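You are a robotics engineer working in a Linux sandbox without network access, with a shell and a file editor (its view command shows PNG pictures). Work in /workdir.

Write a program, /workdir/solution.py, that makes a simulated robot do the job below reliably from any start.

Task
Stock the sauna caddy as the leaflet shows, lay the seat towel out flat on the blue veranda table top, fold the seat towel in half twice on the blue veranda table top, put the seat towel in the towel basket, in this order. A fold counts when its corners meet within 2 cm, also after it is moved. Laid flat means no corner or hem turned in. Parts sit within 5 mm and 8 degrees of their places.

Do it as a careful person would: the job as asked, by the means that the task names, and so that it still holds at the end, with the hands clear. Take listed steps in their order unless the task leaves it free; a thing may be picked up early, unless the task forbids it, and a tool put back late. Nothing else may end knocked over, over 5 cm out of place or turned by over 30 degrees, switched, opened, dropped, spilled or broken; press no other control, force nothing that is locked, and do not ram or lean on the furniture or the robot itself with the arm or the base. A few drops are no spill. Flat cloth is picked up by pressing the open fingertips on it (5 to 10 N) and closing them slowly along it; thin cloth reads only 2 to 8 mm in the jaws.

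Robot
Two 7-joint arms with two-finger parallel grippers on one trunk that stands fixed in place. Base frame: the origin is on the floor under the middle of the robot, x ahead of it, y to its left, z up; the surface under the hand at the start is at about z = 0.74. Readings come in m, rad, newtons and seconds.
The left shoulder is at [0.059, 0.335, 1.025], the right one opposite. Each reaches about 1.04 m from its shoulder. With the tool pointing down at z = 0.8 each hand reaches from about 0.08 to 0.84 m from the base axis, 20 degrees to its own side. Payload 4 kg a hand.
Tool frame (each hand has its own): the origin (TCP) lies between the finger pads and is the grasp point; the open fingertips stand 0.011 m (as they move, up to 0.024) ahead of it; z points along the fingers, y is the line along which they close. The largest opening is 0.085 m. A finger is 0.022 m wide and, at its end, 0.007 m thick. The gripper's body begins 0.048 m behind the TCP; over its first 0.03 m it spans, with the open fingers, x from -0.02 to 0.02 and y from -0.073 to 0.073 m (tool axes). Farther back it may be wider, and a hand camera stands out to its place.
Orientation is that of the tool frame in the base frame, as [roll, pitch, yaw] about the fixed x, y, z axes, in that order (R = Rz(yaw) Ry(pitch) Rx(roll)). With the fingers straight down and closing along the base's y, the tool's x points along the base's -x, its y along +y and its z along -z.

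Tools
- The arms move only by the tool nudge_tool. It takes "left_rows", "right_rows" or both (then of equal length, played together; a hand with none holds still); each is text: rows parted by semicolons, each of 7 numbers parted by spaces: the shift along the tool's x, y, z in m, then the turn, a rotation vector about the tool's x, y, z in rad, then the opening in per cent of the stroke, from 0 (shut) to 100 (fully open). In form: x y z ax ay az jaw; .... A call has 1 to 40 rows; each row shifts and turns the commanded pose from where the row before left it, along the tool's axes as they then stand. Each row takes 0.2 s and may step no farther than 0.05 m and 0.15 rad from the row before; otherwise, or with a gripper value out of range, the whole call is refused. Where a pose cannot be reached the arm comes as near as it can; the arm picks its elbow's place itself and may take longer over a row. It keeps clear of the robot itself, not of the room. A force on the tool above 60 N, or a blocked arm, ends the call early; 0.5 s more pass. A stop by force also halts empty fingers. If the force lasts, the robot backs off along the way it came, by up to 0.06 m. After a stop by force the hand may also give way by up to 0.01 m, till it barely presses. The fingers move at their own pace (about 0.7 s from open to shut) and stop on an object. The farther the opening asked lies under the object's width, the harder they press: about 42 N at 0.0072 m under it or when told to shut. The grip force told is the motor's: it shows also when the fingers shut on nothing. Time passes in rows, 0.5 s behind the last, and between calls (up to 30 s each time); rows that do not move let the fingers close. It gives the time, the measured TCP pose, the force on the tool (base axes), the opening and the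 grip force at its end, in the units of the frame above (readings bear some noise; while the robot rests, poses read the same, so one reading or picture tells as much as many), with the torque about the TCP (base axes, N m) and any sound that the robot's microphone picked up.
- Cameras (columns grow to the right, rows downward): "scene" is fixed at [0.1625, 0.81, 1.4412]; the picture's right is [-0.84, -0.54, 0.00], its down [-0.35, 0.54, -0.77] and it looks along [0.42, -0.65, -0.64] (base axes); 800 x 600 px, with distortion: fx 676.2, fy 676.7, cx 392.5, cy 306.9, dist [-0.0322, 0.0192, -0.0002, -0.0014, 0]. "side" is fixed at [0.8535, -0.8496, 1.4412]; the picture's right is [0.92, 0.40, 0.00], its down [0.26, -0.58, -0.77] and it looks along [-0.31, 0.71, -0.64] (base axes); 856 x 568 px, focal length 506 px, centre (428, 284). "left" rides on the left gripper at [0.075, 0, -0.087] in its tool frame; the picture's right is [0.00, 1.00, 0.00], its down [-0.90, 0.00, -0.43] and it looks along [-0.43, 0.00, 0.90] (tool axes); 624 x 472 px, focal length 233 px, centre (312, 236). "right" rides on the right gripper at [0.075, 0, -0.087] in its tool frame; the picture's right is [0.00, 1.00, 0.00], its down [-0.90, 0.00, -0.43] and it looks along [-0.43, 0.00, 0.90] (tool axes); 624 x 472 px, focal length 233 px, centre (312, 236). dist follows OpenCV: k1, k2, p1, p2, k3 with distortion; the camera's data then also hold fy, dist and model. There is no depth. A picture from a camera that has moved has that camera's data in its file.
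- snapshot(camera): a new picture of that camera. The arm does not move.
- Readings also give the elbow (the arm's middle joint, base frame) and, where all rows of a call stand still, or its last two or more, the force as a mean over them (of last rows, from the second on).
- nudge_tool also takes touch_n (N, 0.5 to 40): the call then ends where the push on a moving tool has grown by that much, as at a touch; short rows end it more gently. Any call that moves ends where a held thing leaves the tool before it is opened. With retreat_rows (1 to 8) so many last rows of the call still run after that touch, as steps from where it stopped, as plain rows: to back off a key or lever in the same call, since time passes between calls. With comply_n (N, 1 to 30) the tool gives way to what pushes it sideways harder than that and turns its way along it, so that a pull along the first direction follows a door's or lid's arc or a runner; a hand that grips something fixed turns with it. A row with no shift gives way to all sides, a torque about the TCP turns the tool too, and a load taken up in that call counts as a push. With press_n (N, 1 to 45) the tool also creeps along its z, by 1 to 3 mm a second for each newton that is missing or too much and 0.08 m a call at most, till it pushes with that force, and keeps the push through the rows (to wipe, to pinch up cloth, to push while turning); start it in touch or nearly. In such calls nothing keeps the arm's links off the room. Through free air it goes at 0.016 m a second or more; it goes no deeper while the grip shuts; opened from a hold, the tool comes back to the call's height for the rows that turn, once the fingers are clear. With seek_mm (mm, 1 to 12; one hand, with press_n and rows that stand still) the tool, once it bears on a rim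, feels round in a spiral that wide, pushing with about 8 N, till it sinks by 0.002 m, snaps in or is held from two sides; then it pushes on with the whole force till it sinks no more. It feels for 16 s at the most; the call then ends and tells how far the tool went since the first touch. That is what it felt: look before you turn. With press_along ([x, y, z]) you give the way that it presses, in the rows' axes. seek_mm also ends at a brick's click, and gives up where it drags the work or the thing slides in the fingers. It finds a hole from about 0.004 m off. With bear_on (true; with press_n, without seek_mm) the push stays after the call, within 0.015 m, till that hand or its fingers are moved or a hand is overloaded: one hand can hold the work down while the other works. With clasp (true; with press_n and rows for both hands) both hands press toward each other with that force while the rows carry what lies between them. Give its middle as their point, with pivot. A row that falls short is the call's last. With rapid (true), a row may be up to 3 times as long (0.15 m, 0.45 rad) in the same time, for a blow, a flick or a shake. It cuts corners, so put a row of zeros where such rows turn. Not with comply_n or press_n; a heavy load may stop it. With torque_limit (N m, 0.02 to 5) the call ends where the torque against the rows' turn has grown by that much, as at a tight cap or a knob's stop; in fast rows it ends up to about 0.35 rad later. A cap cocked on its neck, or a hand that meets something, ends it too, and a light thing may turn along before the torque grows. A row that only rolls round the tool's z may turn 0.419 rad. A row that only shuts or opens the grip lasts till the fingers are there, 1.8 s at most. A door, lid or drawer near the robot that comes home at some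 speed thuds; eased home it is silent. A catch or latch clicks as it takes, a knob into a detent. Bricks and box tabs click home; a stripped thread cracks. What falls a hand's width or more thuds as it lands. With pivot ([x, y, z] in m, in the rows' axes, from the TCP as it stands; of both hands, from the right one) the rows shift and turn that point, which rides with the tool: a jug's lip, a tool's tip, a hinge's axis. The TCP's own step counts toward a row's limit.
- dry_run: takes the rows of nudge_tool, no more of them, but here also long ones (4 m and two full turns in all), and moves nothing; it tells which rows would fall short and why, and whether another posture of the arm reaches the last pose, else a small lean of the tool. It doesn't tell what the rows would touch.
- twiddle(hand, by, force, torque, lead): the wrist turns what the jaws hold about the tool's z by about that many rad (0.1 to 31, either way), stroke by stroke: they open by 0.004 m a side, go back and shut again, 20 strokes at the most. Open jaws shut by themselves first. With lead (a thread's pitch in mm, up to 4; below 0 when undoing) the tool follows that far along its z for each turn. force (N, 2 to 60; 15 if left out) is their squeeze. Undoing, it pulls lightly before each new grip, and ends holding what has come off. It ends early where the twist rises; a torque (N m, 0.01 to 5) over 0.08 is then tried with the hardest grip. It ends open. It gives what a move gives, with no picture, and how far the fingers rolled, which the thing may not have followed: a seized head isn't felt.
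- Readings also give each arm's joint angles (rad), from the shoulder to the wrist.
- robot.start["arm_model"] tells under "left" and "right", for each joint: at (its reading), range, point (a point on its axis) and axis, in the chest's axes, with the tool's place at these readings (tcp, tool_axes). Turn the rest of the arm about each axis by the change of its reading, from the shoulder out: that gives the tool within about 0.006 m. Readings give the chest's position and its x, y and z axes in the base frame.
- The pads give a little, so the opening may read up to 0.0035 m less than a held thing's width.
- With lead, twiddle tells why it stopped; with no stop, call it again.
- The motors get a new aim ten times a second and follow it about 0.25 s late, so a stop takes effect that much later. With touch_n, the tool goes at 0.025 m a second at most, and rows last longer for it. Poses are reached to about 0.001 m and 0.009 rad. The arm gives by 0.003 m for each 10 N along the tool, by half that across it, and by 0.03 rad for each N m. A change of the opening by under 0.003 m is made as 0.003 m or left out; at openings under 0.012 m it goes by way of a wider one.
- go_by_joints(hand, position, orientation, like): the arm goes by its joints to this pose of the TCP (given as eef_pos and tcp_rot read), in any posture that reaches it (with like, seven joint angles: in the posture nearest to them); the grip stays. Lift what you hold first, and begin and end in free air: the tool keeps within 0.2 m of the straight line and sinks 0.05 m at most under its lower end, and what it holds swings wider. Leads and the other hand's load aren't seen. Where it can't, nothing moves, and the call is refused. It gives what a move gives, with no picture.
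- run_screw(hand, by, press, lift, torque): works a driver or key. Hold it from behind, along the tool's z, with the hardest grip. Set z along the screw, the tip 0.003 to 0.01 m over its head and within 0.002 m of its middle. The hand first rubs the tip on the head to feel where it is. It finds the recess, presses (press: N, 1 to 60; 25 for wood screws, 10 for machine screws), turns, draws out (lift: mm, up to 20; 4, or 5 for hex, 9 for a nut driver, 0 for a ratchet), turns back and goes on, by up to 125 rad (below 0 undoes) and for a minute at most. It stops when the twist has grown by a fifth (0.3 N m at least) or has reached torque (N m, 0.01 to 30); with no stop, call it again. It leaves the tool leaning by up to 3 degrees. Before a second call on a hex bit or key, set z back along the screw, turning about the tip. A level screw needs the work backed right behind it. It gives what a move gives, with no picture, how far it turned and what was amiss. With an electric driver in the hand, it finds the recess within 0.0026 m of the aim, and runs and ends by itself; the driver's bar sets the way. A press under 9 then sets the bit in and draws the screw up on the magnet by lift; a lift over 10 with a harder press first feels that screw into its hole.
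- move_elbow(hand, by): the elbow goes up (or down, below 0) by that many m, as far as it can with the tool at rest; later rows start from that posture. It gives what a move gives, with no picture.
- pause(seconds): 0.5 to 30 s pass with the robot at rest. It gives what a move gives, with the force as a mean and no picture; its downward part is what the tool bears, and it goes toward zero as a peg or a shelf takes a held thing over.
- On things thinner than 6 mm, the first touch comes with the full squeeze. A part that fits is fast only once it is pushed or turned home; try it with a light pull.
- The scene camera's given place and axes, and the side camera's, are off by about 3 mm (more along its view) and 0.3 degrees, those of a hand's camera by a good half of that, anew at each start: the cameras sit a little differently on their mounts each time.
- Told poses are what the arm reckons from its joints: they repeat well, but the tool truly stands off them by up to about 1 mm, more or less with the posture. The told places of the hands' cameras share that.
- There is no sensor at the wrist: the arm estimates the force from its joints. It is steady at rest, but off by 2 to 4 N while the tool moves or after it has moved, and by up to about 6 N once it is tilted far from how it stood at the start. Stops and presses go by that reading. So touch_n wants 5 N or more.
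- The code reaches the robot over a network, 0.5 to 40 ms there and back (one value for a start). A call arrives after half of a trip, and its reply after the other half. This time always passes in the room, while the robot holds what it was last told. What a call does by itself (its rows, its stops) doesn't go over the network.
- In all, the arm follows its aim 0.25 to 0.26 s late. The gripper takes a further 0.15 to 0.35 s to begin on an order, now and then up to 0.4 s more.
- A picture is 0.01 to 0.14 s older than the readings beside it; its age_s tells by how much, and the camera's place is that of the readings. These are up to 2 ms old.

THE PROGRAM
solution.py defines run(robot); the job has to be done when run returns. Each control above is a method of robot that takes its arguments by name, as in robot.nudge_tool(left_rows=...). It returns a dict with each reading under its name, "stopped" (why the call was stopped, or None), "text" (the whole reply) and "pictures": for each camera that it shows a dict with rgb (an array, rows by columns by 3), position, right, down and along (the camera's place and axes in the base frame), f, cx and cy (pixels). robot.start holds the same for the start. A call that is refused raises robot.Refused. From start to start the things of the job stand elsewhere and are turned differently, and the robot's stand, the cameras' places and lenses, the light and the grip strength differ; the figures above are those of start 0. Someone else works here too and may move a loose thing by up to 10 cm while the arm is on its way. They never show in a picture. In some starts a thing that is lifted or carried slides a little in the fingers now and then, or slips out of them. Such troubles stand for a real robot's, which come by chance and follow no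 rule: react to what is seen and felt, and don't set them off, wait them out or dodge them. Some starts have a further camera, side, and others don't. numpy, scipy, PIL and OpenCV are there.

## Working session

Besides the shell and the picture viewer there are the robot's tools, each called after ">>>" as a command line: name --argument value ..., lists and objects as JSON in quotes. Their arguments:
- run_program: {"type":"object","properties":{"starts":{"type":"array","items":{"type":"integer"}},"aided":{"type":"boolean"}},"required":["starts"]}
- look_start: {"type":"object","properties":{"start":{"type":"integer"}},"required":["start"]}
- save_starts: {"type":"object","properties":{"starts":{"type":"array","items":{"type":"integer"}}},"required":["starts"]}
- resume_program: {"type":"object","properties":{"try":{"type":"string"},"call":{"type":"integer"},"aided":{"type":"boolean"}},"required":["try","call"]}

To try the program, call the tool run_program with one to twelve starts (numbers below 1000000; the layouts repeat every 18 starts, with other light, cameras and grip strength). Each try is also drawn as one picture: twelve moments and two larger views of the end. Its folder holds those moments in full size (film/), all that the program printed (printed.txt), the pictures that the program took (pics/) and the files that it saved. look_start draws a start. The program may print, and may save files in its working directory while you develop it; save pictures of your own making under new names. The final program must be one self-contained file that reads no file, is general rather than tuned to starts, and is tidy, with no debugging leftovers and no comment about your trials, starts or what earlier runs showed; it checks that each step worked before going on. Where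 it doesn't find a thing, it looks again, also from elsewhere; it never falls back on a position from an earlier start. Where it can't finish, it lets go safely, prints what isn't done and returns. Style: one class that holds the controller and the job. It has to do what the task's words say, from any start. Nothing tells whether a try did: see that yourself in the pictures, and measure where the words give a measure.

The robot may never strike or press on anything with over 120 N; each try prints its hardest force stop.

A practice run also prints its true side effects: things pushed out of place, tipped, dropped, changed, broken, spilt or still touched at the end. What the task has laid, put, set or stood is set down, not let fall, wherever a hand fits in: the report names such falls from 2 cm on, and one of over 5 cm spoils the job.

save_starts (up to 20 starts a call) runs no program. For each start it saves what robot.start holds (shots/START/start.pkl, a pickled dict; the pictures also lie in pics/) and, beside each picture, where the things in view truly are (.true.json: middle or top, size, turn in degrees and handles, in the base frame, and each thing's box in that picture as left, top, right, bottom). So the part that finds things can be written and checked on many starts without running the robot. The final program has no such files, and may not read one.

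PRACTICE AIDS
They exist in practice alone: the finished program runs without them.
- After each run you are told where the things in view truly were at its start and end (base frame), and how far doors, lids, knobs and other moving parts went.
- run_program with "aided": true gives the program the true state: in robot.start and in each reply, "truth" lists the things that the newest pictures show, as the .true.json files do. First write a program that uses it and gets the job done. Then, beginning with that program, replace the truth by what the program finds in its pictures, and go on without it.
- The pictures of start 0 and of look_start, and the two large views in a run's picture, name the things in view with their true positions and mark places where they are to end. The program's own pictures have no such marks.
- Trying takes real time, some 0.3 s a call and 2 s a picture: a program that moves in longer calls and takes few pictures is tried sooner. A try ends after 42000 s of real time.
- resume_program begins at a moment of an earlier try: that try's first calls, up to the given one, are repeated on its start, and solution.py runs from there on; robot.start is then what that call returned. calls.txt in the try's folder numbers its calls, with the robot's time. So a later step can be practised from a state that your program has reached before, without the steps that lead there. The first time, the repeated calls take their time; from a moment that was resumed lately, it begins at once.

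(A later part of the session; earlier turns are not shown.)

View /workdir/v/a.png

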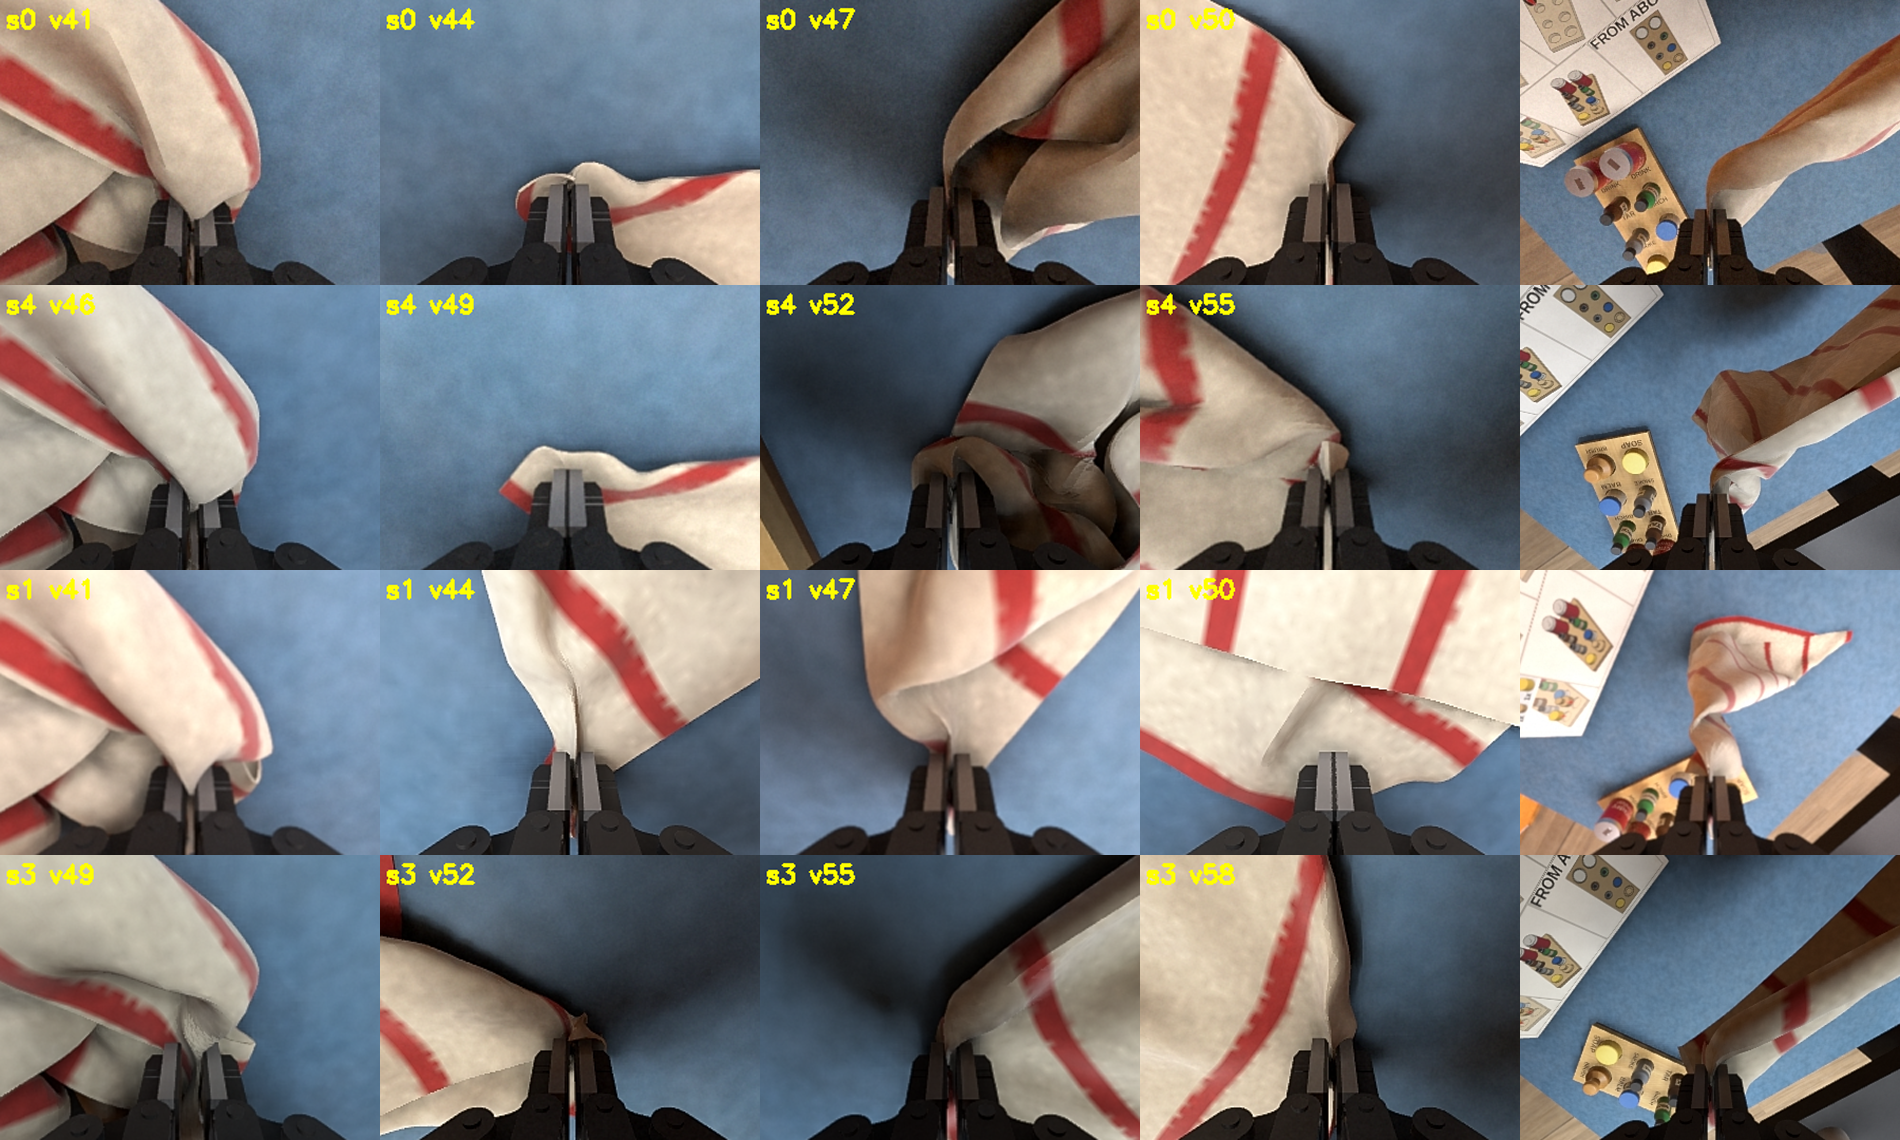

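```bash
cd /workdir; ls; ls dev; wc -l dev/*.py; cat dev/core.py
```

```text
dev
pics
runs
shots
solution.py
start0
v
__pycache__
core.py
devjob.py
geo.py
lib0.py
mont.py
rd.py
t1.py
t2.py
t3.py
t4.py
t5.py
t6.py
t7.py
t8.py
top.py
tw1.py
tw2.py
  748 dev/core.py
   52 dev/devjob.py
   20 dev/geo.py
   56 dev/lib0.py
   16 dev/mont.py
   28 dev/rd.py
   16 dev/t1.py
   20 dev/t2.py
   22 dev/t3.py
   17 dev/t4.py
   20 dev/t5.py
   32 dev/t6.py
   25 dev/t7.py
   14 dev/t8.py
   12 dev/top.py
   96 dev/tw1.py
  141 dev/tw2.py
 1335 total
"""Stock the sauna caddy, then spread the seat towel, fold it twice and put it in its basket."""
from collections import namedtuple

import cv2
import numpy as np
from scipy.optimize import least_squares
from scipy.spatial.transform import Rotation

TABLE = 0.74
STROKE = 0.085
UP = np.array([0.0, 0.0, 1.0])
SIDE = {"left": 1.0, "right": -1.0}
SHOULDER = {"left": np.array([0.06, 0.335, 1.025]), "right": np.array([0.06, -0.335, 1.025])}
POSTURE = [-0.2, 0.35, -0.5, 1.45, 0.2, 1.4, 2.4]

# A hand's pose. At yaw 0 the fingers close along y and the camera is on the robot's side;
# pitch leans the fingers away from the camera, roll leans them to the left.
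Pose = namedtuple("Pose", "x y z yaw pitch roll gap", defaults=(0.0, 0.0, STROKE))

# A round part: its outline as (radius, height) from the foot up, the colour of each stretch of the
# outline and of the top, the height of the fingertips on it, and its hole in the caddy's axes.
Part = namedtuple("Part", "name outline colours tips hole")
CAN = ((0.024, 0), (0.0265, 0.004), (0.0265, 0.083), (0.024, 0.092))
BOTTLE = ((0.017, 0), (0.017, 0.033), (0.017, 0.055), (0.017, 0.063), (0.0105, 0.074), (0.0115, 0.077), (0.0115, 0.09))
POT = ((0.0205, 0), (0.0205, 0.04), (0.021, 0.041), (0.021, 0.052))
SOAP = ((0.022, 0), (0.023, 0.002), (0.023, 0.034), (0.0215, 0.036))
BRUSH = ((0.0225, 0), (0.0225, 0.015), (0.024, 0.017), (0.024, 0.03), (0.011, 0.037), (0.011, 0.052),
         (0.0155, 0.054), (0.0155, 0.062), (0.012, 0.066))
PARTS = (  # in the leaflet's order
    Part("first can", CAN, (None, "red", None, "metal"), 0.05, (-0.035, 0.12)),
    Part("second can", CAN, (None, "red", None, "metal"), 0.05, (0.035, 0.12)),
    Part("green bottle", BOTTLE, ("green", None, "green", "green", None, "black", "black"), 0.036, (0.035, 0.043)),
    Part("brown bottle", BOTTLE, ("brown", None, "brown", "brown", None, "black", "black"), 0.036, (-0.035, 0.043)),
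    Part("balm pot", POT, ("white", None, "blue", "blue"), 0.026, (0.035, -0.034)),
    Part("grey bottle", BOTTLE, ("grey", None, "grey", "grey", None, "black", "black"), 0.036, (-0.035, -0.034)),
    Part("soap", SOAP, (None, "yellow", None, "yellow"), 0.0215, (-0.035, -0.111)),
    Part("brush", BRUSH, (None,) + ("wood",) * 8, 0.0215, (0.035, -0.111)),
)
CADDY_SIZE = (0.144, 0.32)
CADDY_TOP = TABLE + 0.022
CADDY_FLOOR = TABLE + 0.008
HOLE_PLAY = 0.0015
TALLEST = TABLE + 0.1
LEAFLET = (0.181, 0.42, 0.265)  # depth, width and height of the leaning sheet
BASKET = (0.275, 0.225, 0.04)

# Colours as the middle and the spread of log(red / green), log(blue / green) and log(brightness).
COLOURS = {
    "table": ((-0.42, 0.26, -0.7), (0.14, 0.09, 0.6)), "black": ((0.06, -0.03, -1.45), (0.14, 0.12, 0.4)),
    "blue": ((-0.42, 0.41, -0.22), (0.15, 0.09, 0.25)), "brown": ((0.37, -0.28, -1.2), (0.14, 0.2, 0.4)),
    "green": ((-0.53, -0.42, -1.1), (0.16, 0.18, 0.45)), "grey": ((-0.02, 0.03, -0.8), (0.09, 0.08, 0.35)),
    "metal": ((0.32, -0.3, -0.55), (0.18, 0.24, 0.35)), "red": ((1.1, 0.27, -0.7), (0.35, 0.16, 0.4)),
    "white": ((0.02, -0.03, -0.45), (0.08, 0.08, 0.45)), "wood": ((0.33, -0.5, -0.3), (0.08, 0.11, 0.4)),
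    "yellow": ((0.07, -0.52, -0.2), (0.09, 0.2, 0.3)),
}


def spin(angle):
    """The matrix that turns plane vectors by an angle."""
    c, s = np.cos(angle), np.sin(angle)
    return np.array([[c, -s], [s, c]])


def heading(angle):
    return np.stack([np.cos(angle), np.sin(angle)], -1)


def bearing(vector):
    return np.arctan2(vector[1], vector[0])


def wrap(angle):
    return (angle + np.pi) % (2 * np.pi) - np.pi


def unit(vectors):
    return vectors / np.maximum(np.linalg.norm(vectors, axis=-1, keepdims=True), 1e-12)


def raised(points, z):
    """Plane points as space points at a height."""
    points = np.asarray(points, float)
    return np.concatenate([points, np.broadcast_to(z, points.shape[:-1])[..., None]], -1)


def tool_axes(pose):
    return Rotation.from_euler("ZYX", [pose.yaw, -pose.pitch, pose.roll]).as_matrix() * [-1, 1, -1]


def tip_reach(gap):
    """How far the fingertips stand ahead of the grasp point."""
    return np.sqrt(0.057 ** 2 - (max(gap, 0.0) / 2 - 0.005) ** 2) - 0.0325


def hand_boxes(gap):
    """The hand as boxes (low corner, high corner) in the tool's axes; the first six are the fingers."""
    tip, half = tip_reach(gap), max(gap, 0.0) / 2
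    finger = [((-0.011, half, tip - 0.042), (0.011, half + 0.015, tip)),
              ((-0.02, half + 0.004, tip - 0.062), (0.02, half + 0.034, tip - 0.04)),
              ((-0.02, 0.0, -0.1), (0.02, 0.058 + half / 3, -0.048))]
    mirrored = [((a[0], -b[1], a[2]), (b[0], -a[1], b[2])) for a, b in finger]
    body = [((-0.058, -0.025, -0.12), (0.0, 0.025, -0.079)), ((-0.04, -0.04, -0.2), (0.04, 0.04, -0.098)),
            ((0.066, -0.016, -0.115), (0.102, 0.016, -0.079)), ((0.0, -0.047, -0.175), (0.082, 0.047, -0.132))]
    return np.array(finger + mirrored + body)


def box_points(boxes, spacing):
    """Points that fill boxes, corners included."""
    clouds = []
    for low, high in boxes:
        ticks = [np.linspace(a, b, 2 + int((b - a) / spacing)) for a, b in zip(low, high)]
        clouds.append(np.stack(np.meshgrid(*ticks), -1).reshape(-1, 3))
    return np.vstack(clouds)


def radius(part):
    return max(r for r, _ in part.outline)


def height(part):
    return part.outline[-1][1]


def project(view, points):
    """Pixels (column, row) of space points."""
    local = (points - view["origin"]) @ view["axes"].T
    return view["centre"] + view["f"] * local[..., :2] / np.maximum(local[..., 2:], 1e-3)


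def on_plane(view, pixels, z):
    """Where the sight lines through pixels meet a level plane."""
    rays = raised((np.asarray(pixels, float) - view["centre"]) / view["f"], 1.0) @ view["axes"]
    return (view["origin"] + rays * (z - view["origin"][2]) / rays[..., 2:])[..., :2]


def sample(image, pixels):
    """An image's values at pixels; zero outside it."""
    flat = np.ascontiguousarray(pixels, np.float32).reshape(-1, 2)
    rows = -(-len(flat) // 1024)
    grid = np.resize(flat, (rows, 1024, 2))
    values = cv2.remap(image, grid, None, cv2.INTER_LINEAR, borderMode=cv2.BORDER_CONSTANT)
    return values.reshape(rows * 1024, -1)[:len(flat)].reshape(pixels.shape[:-1] + image.shape[2:])


def plane_grid(low, high, cell):
    """Plane points whose first index runs along x and whose second along y."""
    return np.stack(np.meshgrid(np.arange(low[0], high[0], cell), np.arange(low[1], high[1], cell), indexing="ij"), -1)


def remounted(view, mount):
    """The view with its camera shifted and turned on its mount."""
    told_origin, told_axes = view["told"]
    return dict(view, origin=told_origin + mount[:3] @ told_axes,
                axes=Rotation.from_rotvec(mount[3:]).as_matrix() @ told_axes)


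def image_normals(view, points, tangents):
    """Pixels of points on an edge, and the edge's normals in the picture."""
    pixels = project(view, points)
    along = unit(project(view, points + 1e-4 * tangents) - pixels)
    return pixels, along[:, ::-1] * [-1, 1]


def caddy_edges():
    """Points on the edges of the caddy's top, and tangents that have the wood on their left."""
    points, tangents = [], []
    corners = np.array([(-1, -1), (1, -1), (1, 1), (-1, 1)]) * CADDY_SIZE / 2
    for a, b in zip(corners, np.roll(corners, -1, 0)):
        shares = np.linspace(0.04, 0.96, int(np.linalg.norm(b - a) / 0.008))[:, None]
        points.append(a + shares * (b - a))
        tangents.append(unit(b - a) + 0 * shares)
    angles = np.linspace(0, 2 * np.pi, 24, endpoint=False)
    for part in PARTS:
        points.append(part.hole + (radius(part) + HOLE_PLAY) * heading(angles))
        tangents.append(heading(angles - np.pi / 2))
    return np.vstack(points), np.vstack(tangents)


def placed(frame, points):
    """Points given in the axes of a frame (x, y, yaw), in the base frame."""
    return frame[:2] + np.asarray(points) @ spin(frame[2]).T


def within(frame, points):
    """Points of the base frame in the axes of a frame."""
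    return (np.asarray(points) - frame[:2]) @ spin(frame[2])


def part_contour(part, foot, axis, eye):
    """The edges of a part that show from an eye point: points and tangents."""
    r, h = np.array(part.outline).T
    toward = eye - foot
    across = toward - axis * (toward @ axis)
    u = unit(across + 1e-9 * np.cross(axis, [0.3, 0.5, 0.8]))
    v = np.cross(axis, u)
    points, tangents = [], []
    angles = np.linspace(0, 2 * np.pi, 40, endpoint=False)[:, None]
    ring, round_ring = np.cos(angles) * u + np.sin(angles) * v, np.cos(angles) * v - np.sin(angles) * u
    slopes = np.arctan2(np.diff(r), np.diff(h))
    for i in range(len(r)):
        if i in (0, len(r) - 1) or slopes[i - 1] - slopes[i] > 0.2:
            points.append(foot + h[i] * axis + r[i] * ring)
            tangents.append(round_ring)
    for i in np.flatnonzero((np.abs(slopes) < 0.05) & (np.diff(h) > 0.005)):
        if np.linalg.norm(across) > r[i]:
            graze = np.arccos(r[i] / np.linalg.norm(across))
            levels = np.arange(h[i] + 0.002, h[i + 1], 0.004)[:, None]
            for angle in (graze, -graze):
                points.append(foot + levels * axis + r[i] * (np.cos(angle) * u + np.sin(angle) * v))
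                tangents.append(axis + 0 * levels)
    points, tangents = np.vstack(points), np.vstack(tangents)
    sight = points[:, None] - foot + np.linspace(0.001, 0.1, 50)[:, None] * unit(eye - points)[:, None]
    level = sight @ axis
    spread = np.linalg.norm(sight - level[..., None] * axis, axis=-1)
    shown = ~np.any(spread < np.interp(level, h, r, left=0, right=0) - 0.0004, axis=1)
    return points[shown], tangents[shown]


def likeness(view, colour):
    """How much each pixel looks like a colour rather than like the table or anything else (0 to 1)."""
    def density(name):
        middle, spread = np.float32(COLOURS[name])
        return np.exp(-0.5 * np.sum(((view["tint"] - middle) / spread) ** 2, axis=-1))

    if colour not in view:
        view[colour] = density(colour) / (density(colour) + (colour != "table") * density("table") + 0.05)
    return view[colour]


def part_skin(part):
    """Spots on a part: colour, radius, angle from the viewer's side, height, outward and upward normal."""
    spots = [(part.colours[-1], 0.65 * part.outline[-1][0], angle, height(part), 0.0, 1.0) for angle in range(6)]
    for (r0, h0), (r1, h1), colour in zip(part.outline, part.outline[1:], part.colours):
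        length = np.hypot(r1 - r0, h1 - h0)
        for share in ((0.5,) if length < 0.02 else (0.2, 0.5, 0.8)) if colour else ():
            spots += [(colour, r0 + share * (r1 - r0), angle, h0 + share * (h1 - h0), (h1 - h0) / length, (r0 - r1) / length)
                      for angle in (-0.8, 0.0, 0.8)]
    return spots


def colour_match(views, part, feet):
    """How well the pictures show a part's colours where it would stand on each of the feet (0 to 1)."""
    total, weights = 0.0, 0.0
    for view in views:
        toward = view["origin"] - feet
        azimuth, toward = np.arctan2(toward[..., 1], toward[..., 0]), unit(toward)
        for colour, r, angle, h, outward, upward in part_skin(part):
            out = heading(azimuth + angle)
            pixels = project(view, feet + raised(r * out, h))
            facing = np.maximum(np.sum(raised(outward * out, upward) * toward, axis=-1) - 0.15, 0)
            weight = facing * sample(view["free"], pixels) * (0.3 if colour in ("black", "metal") else 1.0)
            weight = weight * (sample(view["rgb"], pixels).min(-1) < 0.8)  # glare tells nothing
            total, weights = total + weight * sample(likeness(view, colour), pixels), weights + weight
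    return (total + 0.3) / (weights + 1.0)


def ring_match(views, part, grid, cell):
    """How well the pictures show a part's top and widest rim as circles round each point of a grid."""
    total, weights = 0.0, 0.0
    for r, h in {part.outline[-1], max(part.outline)}:
        patch = plane_grid((-20 * cell,) * 2, (20.5 * cell,) * 2, cell)
        ring = np.exp(-0.5 * ((np.linalg.norm(patch, axis=-1) - r) / (0.6 * cell)) ** 2)
        ring, double = np.float32(ring / ring.sum()), np.float32(2 * np.arctan2(patch[..., 1], patch[..., 0]))
        for view in views:
            pixels = project(view, raised(grid, TABLE + h))
            gx, gy = np.gradient(sample(view["soft"], pixels), axis=(0, 1))
            free = sample(view["free"], pixels)
            scale = free / (np.sum(gx * gx + gy * gy, axis=-1) + 0.03 ** 2)
            total = total + (cv2.filter2D(scale * np.sum(gx * gx - gy * gy, axis=-1), -1, ring * np.cos(double))
                             + cv2.filter2D(scale * np.sum(2 * gx * gy, axis=-1), -1, ring * np.sin(double)))
            weights = weights + cv2.filter2D(free, -1, ring)
    return total / (weights + 1.0)


def peaks(image, count, spacing):
    """Indices of an image's highest local maxima."""
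    image = np.float32(image)
    found = np.argwhere(image == cv2.dilate(image, np.ones((2 * spacing + 1,) * 2, np.uint8)))
    return tuple(found[np.argsort(-image[tuple(found.T)])[:count]].T)


def edge_support(view, points, tangents, shifts):
    """How much of an outline, moved by each of the shifts, lies on the picture's edges, and how much is in view."""
    _, normals = image_normals(view, points, tangents)
    pixels = project(view, points + shifts[:, None])
    gx, gy = sample(view["gx"], pixels), sample(view["gy"], pixels)
    across = np.linalg.norm(gx * normals[:, :1] + gy * normals[:, 1:], axis=-1)
    along = np.linalg.norm(gx * normals[:, 1:] - gy * normals[:, :1], axis=-1)
    strength = np.maximum(across - along, 0)
    free = sample(view["free"], pixels)
    return np.mean(free * strength / (strength + 0.04), axis=1), free.mean(1)


def locate_part(views, part, foot, span):
    """Lay an upright part's outline on the pictures' edges, up to a span from a foot. Returns foot and support."""
    for reach, cell in ((span, max(span / 12, 0.001)), (max(span / 10, 0.001), 0.00025)):
        shifts = raised(plane_grid((-reach, -reach), (reach + cell / 2,) * 2, cell).reshape(-1, 2), 0.0)
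        on_edges, in_view = np.sum([edge_support(view, *part_contour(part, foot, UP, view["origin"]), shifts)
                                    for view in views], axis=0)
        support = on_edges / np.maximum(in_view, 0.4 * len(views))
        foot = foot + shifts[np.argmax(support)]
    return foot, support.max()
< truncated lines 348-520 >
...v2.fillConvexPoly(free, cv2.convexHull(corners.astype(np.int32)), 0)
        view["free"] = cv2.erode(free, np.ones((9, 9), np.uint8), borderType=cv2.BORDER_CONSTANT, borderValue=0)
        return view

    # ---- the caddy ----

    def spot_caddy(self, view):
        """The caddy's frame by a match of its light top and dark holes, and how good the match is."""
        cell = 0.004
        grid = plane_grid(view["origin"][:2] - 0.6, view["origin"][:2] + 0.6, cell)
        pixels = project(view, raised(grid, CADDY_TOP))
        red = np.sqrt(cv2.GaussianBlur(view["rgb"][..., 0], (0, 0), 1.0))
        free = sample(view["free"], pixels)
        image = free * sample(red, pixels) + (1 - free) * 0.6
        patch = plane_grid((-0.184, -0.184), (0.186, 0.186), cell)
        best = (-1.0, None)
        for yaw in np.arange(0, 2 * np.pi, np.pi / 36):
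            local = patch @ spin(yaw)
            outside = (np.abs(local) - np.array(CADDY_SIZE) / 2).max(-1)
            wood = outside < 0
            for part in PARTS:
                wood &= np.linalg.norm(local - part.hole, axis=-1) > radius(part) + HOLE_PLAY
            counted = (outside < 0.012).astype(np.float32)
            stencil = counted * (wood - wood.sum() / counted.sum()).astype(np.float32)
            total, squares = (cv2.filter2D(values, -1, counted) for values in (image, image ** 2))
            spread = np.sqrt(np.maximum(squares - total ** 2 / counted.sum(), 0) + 0.002 * counted.sum())
            match = cv2.filter2D(image, -1, stencil) / (spread * np.linalg.norm(stencil))
            peak = np.unravel_index(np.argmax(match), match.shape)
            if match[peak] > best[0]:
                best = match[peak], np.r_[grid[peak], yaw]
        return best[1], best[0]

    def caddy_hits(self, view, frame, reach):
        """Where the caddy's edges show near their expected pixels: indices, pixels and normals."""
        points, tangents = caddy_edges()
        pixels, normals = image_normals(view, raised(placed(frame, points), CADDY_TOP), raised(tangents @ spin(frame[2]).T, 0))
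        offsets = np.arange(-reach - 1, reach + 1.01, 0.5)
        lines = pixels[:, None] + offsets[:, None] * normals[:, None]
        profile = sample(cv2.GaussianBlur(view["rgb"][..., 0], (0, 0), 0.6), lines)
        fall = profile[:, :-2] - profile[:, 2:]
        peak = 1 + np.argmax(fall[:, 1:-1], axis=1)
        before, at, after = (fall[np.arange(len(fall)), peak + k] for k in (-1, 0, 1))
        offset = offsets[peak + 1] + 0.25 * np.clip((after - before) / np.maximum(2 * at - before - after, 1e-6), -1, 1)
        clear = sample(view["free"], lines).min(1) > 0.5
        found = np.flatnonzero(clear & (at > 0.02) & (at >= before) & (at >= after))
        return found, (pixels + offset[:, None] * normals)[found], normals[found], clear.sum()

    def fit_caddy(self, views, frame, reaches=(5, 2.5, 1.5), calibrate=False):
        """Fit the caddy's frame to its edges, and the camera's mount too if asked. Returns frame and support."""
        hand, points = views[0]["hand"], caddy_edges()[0]
        values = np.r_[frame, 0.0, self.mount[hand]]
        free = 10 if calibrate else 4
        doubt = np.r_[0.02, 0.02, 0.2, 0.3, 0.002, 0.002, 0.004, [0.004] * 3]
        expected = np.r_[frame, np.zeros(7)]

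        def misses(trial, hits):
            trial = np.r_[trial, values[free:]]
            rims = raised(placed(trial, points), CADDY_TOP)
            gaps = [((project(remounted(view, trial[4:]), rims[found]) - pixels) * normals).sum(1) + trial[3]
                    for view, (found, pixels, normals, _) in zip(views, hits)]
            return np.concatenate(gaps + [0.3 * ((trial - expected) / doubt)[:free]])

        for reach in reaches:
            hits = [self.caddy_hits(remounted(view, values[4:]), values, reach) for view in views]
            fit = least_squares(misses, values[:free], args=(hits,), loss="cauchy", f_scale=reach / 4,
                                x_scale=doubt[:free], max_nfev=15)
            values[:free] = fit.x
        support = np.sum(np.abs(fit.fun[:-free]) < 0.7) / max(sum(hit[3] for hit in hits), 60)
        if calibrate and support > 0.6:
            self.mount[hand] = values[4:]
        return values[:3], support

    def find_caddy(self, view):
        """The caddy's frame in a picture, tried both ways round, and its support."""
        frame = self.spot_caddy(view)[0]
        flipped = np.r_[placed(frame, (0, 0.009)), frame[2] + np.pi]
        guesses = [frame, flipped] + ([] if self.caddy is None else [self.caddy])
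        return max((self.fit_caddy([view], guess) for guess in guesses), key=lambda fit: fit[1])

    def calibrate(self):
        """See the caddy from three sides, to learn its place and how the left camera truly sits."""
        views = []
        base = self.wrist_yaw("left", self.caddy, bearing(self.caddy[:2] - SHOULDER["left"][:2]) + 0.25)[0]
        for turn, z in ((0.0, 0.97), (1.5, 0.92), (3.0, 0.95)):
            self.go("left", Pose(*self.caddy[:2], z, base + turn), rest=2)
            views.append(self.look("left"))
        frame, support = self.fit_caddy(views, self.caddy, (8, 4, 2, 1.5), calibrate=True)
        self.note("calibrated", frame, support)
        if support > 0.6:
            self.caddy = frame

    # ---- picking and placing ----

    def obstacles(self, spared):
        """All but one part, as upright posts: rows of x, y, radius, top."""
        posts = [(*place, radius(part), TABLE + height(part)) for part, place in self.loose.items() if part != spared]
        posts += [(*placed(self.caddy, part.hole), radius(part), CADDY_FLOOR + height(part))
                  for part in self.stocked if part != spared]
        if self.leaflet is not None:
            face = plane_grid((0.0, -0.21), (0.181, 0.211), 0.015).reshape(-1, 2)
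            posts += list(np.c_[placed(self.leaflet, face), np.full(len(face), 0.01), TABLE + 0.015 + 1.45 * face[:, 0]])
        return np.array(posts).reshape(-1, 4)

    def clearance(self, pose, cloud, posts):
        """The least distance between a hand's points at a pose and the posts."""
        points = pose[:3] + cloud @ tool_axes(pose).T
        beside = np.linalg.norm(points[:, None, :2] - posts[:, :2], axis=-1) - posts[:, 2]
        return np.maximum(beside, points[:, None, 2] - posts[:, 3]).min(initial=1.0)

    def plan_grip(self, part, foot, pitches, play):
        """The pose in which the left hand best holds a part that stands at a place."""
        gap = 2 * radius(part) + 2 * play
        cloud = np.vstack([box_points(hand_boxes(gap)[:6], 0.012), box_points(hand_boxes(gap)[6:], 0.025)])
        posts = self.obstacles(part)
        posts = posts[np.linalg.norm(posts[:, :2] - foot[:2], axis=1) < 0.2]
        best = (-np.inf, None)
        for pitch in pitches:
            level = foot[2] + part.tips + 0.011 * abs(np.sin(pitch)) + tip_reach(2 * radius(part)) * np.cos(pitch)
            for angle in np.arange(0, 2 * np.pi, np.pi / 24):
                yaw, slack = self.wrist_yaw("left", foot, angle)
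                pose = Pose(*foot[:2], level, yaw, pitch, 0.0, gap)
                spare = self.spare_reach("left", pose._replace(z=level + TALLEST + 0.02 - TABLE))
                if slack > 0 and spare > 0:
                    merit = (min(self.clearance(pose, cloud, posts), 0.018) - 0.012 * abs(pitch)
                             - 0.0008 * abs(yaw - self.goal["left"].yaw) - 0.0004 * abs(yaw - 1.5))
                    if merit > best[0]:
                        best = merit, pose
        return best[1]

    def survey(self, turn):
        """Four pictures of the table's left half; each turn takes them from other places."""
        views = []
        dx, dy = 0.05 * min(turn, 1) * heading(2.4 * turn)
        self.rise("left", 1.0)
        for x, y, pitch in ((0.38, 0.42, 0.2), (0.38, 0.1, 0.2), (0.57, 0.1, 0.0), (0.58, 0.42, 0.0)):
            place = np.array([x + dx, y + dy])
            self.go("left", Pose(*place, 1.07, max(bearing(place - SHOULDER["left"][:2]) + 0.25, 0.0), pitch), rest=1)
            views.append(self.look("left"))
        return views

    def find_parts(self, views):
        """Note where the parts stand that are not yet in the caddy."""
        grid = plane_grid((0.18, -0.25), (0.9, 0.76), 0.002)
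        taken = (np.abs(within(self.caddy, grid)) < np.add(CADDY_SIZE, 0.03) / 2).all(-1)
        if self.leaflet is not None:
            local = within(self.leaflet, grid)
            taken |= (local[..., 0] > -0.01) & (np.abs(local[..., 1]) < LEAFLET[1] / 2)
        guesses = []
        for part in PARTS:
            if part not in self.stocked:
                rings = ring_match(views, part, grid, 0.002) * ~taken
                best = peaks(rings, 60, 5)
                feet = raised(grid[best], TABLE)
                for foot in feet[np.argsort(-rings[best] * (0.15 + colour_match(views, part, feet)))[:5]]:
                    foot, support = locate_part(views, part, foot, 0.005)
                    guesses.append((support ** 2 * colour_match(views, part, foot[None])[0], support, part, foot[:2]))
        self.loose = {}
        for merit, support, part, place in sorted(guesses, key=lambda guess: -guess[0]):
            apart = all(np.linalg.norm(place - other) > 0.03 for other in self.loose.values())
            if part not in self.loose and apart and support > 0.3 and merit > 0.05:
                self.loose[part] = place
                self.note("found", part.name, place, round(support, 2), round(merit, 3))

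    def take_stock(self, turn):
        """Find the caddy, the leaflet and the loose parts. Returns whether the caddy was found."""
        views = self.survey(turn)
        leaflet, contrast = find_leaflet(views)
        if contrast > 0.3:
            self.leaflet = leaflet
        caddy, support = max((self.find_caddy(view) for view in (views[0], views[3])), key=lambda fit: fit[1])
        self.note("leaflet", leaflet, round(contrast, 2), "caddy", caddy, round(support, 2))
        if support < 0.45:
            return False
        self.caddy = caddy
        if not self.mount["left"].any():
            self.calibrate()
            views = [remounted(view, self.mount["left"]) for view in views]
        self.find_parts(views)
        return True

    def holds(self, part):
        return abs(self.width("left") - 2 * radius(part) + 0.001) < 0.0035

    def pick(self, part):
        """Grip a standing part. Returns the hand's pose, or None if the part is not where it was."""
        foot = raised(self.loose[part], TABLE)
        grip = self.plan_grip(part, foot, (0.0, 0.2, -0.2, 0.35, -0.35), 0.008)
        if grip is None:
            return None
        hover = grip._replace(z=TALLEST + 0.045 + 0.04 * abs(grip.pitch))
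        now = self.goal["left"]
        self.go("left", now._replace(z=max(now.z, hover.z)), hover, rest=1)
        seen, support = locate_part([self.look("left")], part, foot, 0.012)
        self.note("hover", part.name, np.round(grip, 3), np.round((seen - foot) * 1000, 1), round(support, 2))
        if support < 0.3:
            return None
        grip = grip._replace(x=seen[0], y=seen[1])
        self.go("left", grip._replace(z=hover.z - 0.015))
        if self.go("left", grip, touch_n=8):
            self.set_gap("left", 2 * radius(part) - 0.006)
            self.note("shut", self.width("left"), self.state["left_finger_force"])
            if self.holds(part):
                return self.goal["left"]
            self.set_gap("left", grip.gap)
        self.go("left", self.goal["left"]._replace(z=hover.z))
        return None

    def check_caddy(self):
        """Look whether the caddy still stands where it stood, and follow it if it has moved a little."""
        frame, support = self.fit_caddy([self.look("left")], self.caddy, (4, 2, 1.5))
        self.note("caddy", np.round((frame - self.caddy) * 1000, 1), round(support, 2))
        if support > 0.4:
            self.caddy = frame
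        return support > 0.4

    def seat(self, part, pose):
        """Lower the held part into its hole, feeling round it if the part meets the rim."""
        hole = placed(self.caddy, part.hole)
        for offset in ((0, 0), (0.002, 0), (-0.002, 0), (0, 0.002), (0, -0.002), (0.004, 0), (-0.004, 0)):
            x, y = placed(np.r_[hole, pose.yaw], offset)
            aim = pose._replace(x=x, y=y)
            self.go("left", self.goal["left"]._replace(z=pose.z + 0.024), aim._replace(z=pose.z + 0.024), rest=1)
            self.go("left", aim._replace(z=pose.z - 0.004), touch_n=6)
            self.note("down", offset, np.round((self.tool("left")[0] - aim[:3]) * 1000, 1))
            if self.tool("left")[0][2] < pose.z + 0.011:
                return True
        return False

    def let_go(self, part):
        self.set_gap("left", 2 * radius(part) + 0.008)
        self.rise("left", TALLEST + 0.045 + 0.04 * abs(self.goal["left"].pitch))

    def stock(self, part):
        """Move a part from the table to its hole. Returns whether it sits there."""
        grip = self.pick(part)
        if grip is None:
            return False
        hole = raised(placed(self.caddy, part.hole), CADDY_FLOOR)
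        pose = self.plan_grip(part, hole, (grip.pitch,), 0.004)
        lifted = grip._replace(z=grip.z + TALLEST + 0.012 - TABLE)
        if pose is not None and self.go("left", lifted) and self.holds(part):
            pose = pose._replace(gap=grip.gap)
            if self.go("left", pose._replace(z=lifted.z), rest=1) and self.holds(part) and self.check_caddy():
                x, y = placed(self.caddy, part.hole)
                self.go("left", pose._replace(x=x, y=y, z=pose.z + 0.035), rest=1)
                if self.holds(part) and self.check_caddy() and self.seat(part, pose):
                    self.let_go(part)
                    hole[:2] = placed(self.caddy, part.hole)
                    seen, support = locate_part([self.look("left")], part, hole, 0.006)
                    self.note("after", np.round((seen - hole) * 1000, 1), round(support, 2))
                    return support > 0.25
        if self.holds(part):
            self.go("left", self.goal["left"]._replace(z=lifted.z), lifted, grip._replace(z=grip.z + 0.02))
            self.go("left", grip._replace(z=grip.z - 0.004), touch_n=6)
        self.let_go(part)
        return False

    def stock_caddy(self):
        """Put the parts in their holes in the leaflet's order, looking anew after each setback."""
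        for turn in range(10):
            if self.take_stock(turn):
                for part in PARTS[len(self.stocked):]:
                    if part not in self.loose or not self.stock(part):
                        self.note("SETBACK", part.name)
                        break
                    del self.loose[part]
                    self.stocked.append(part)
                else:
                    return True
        return False


def run(robot):
    pass
```

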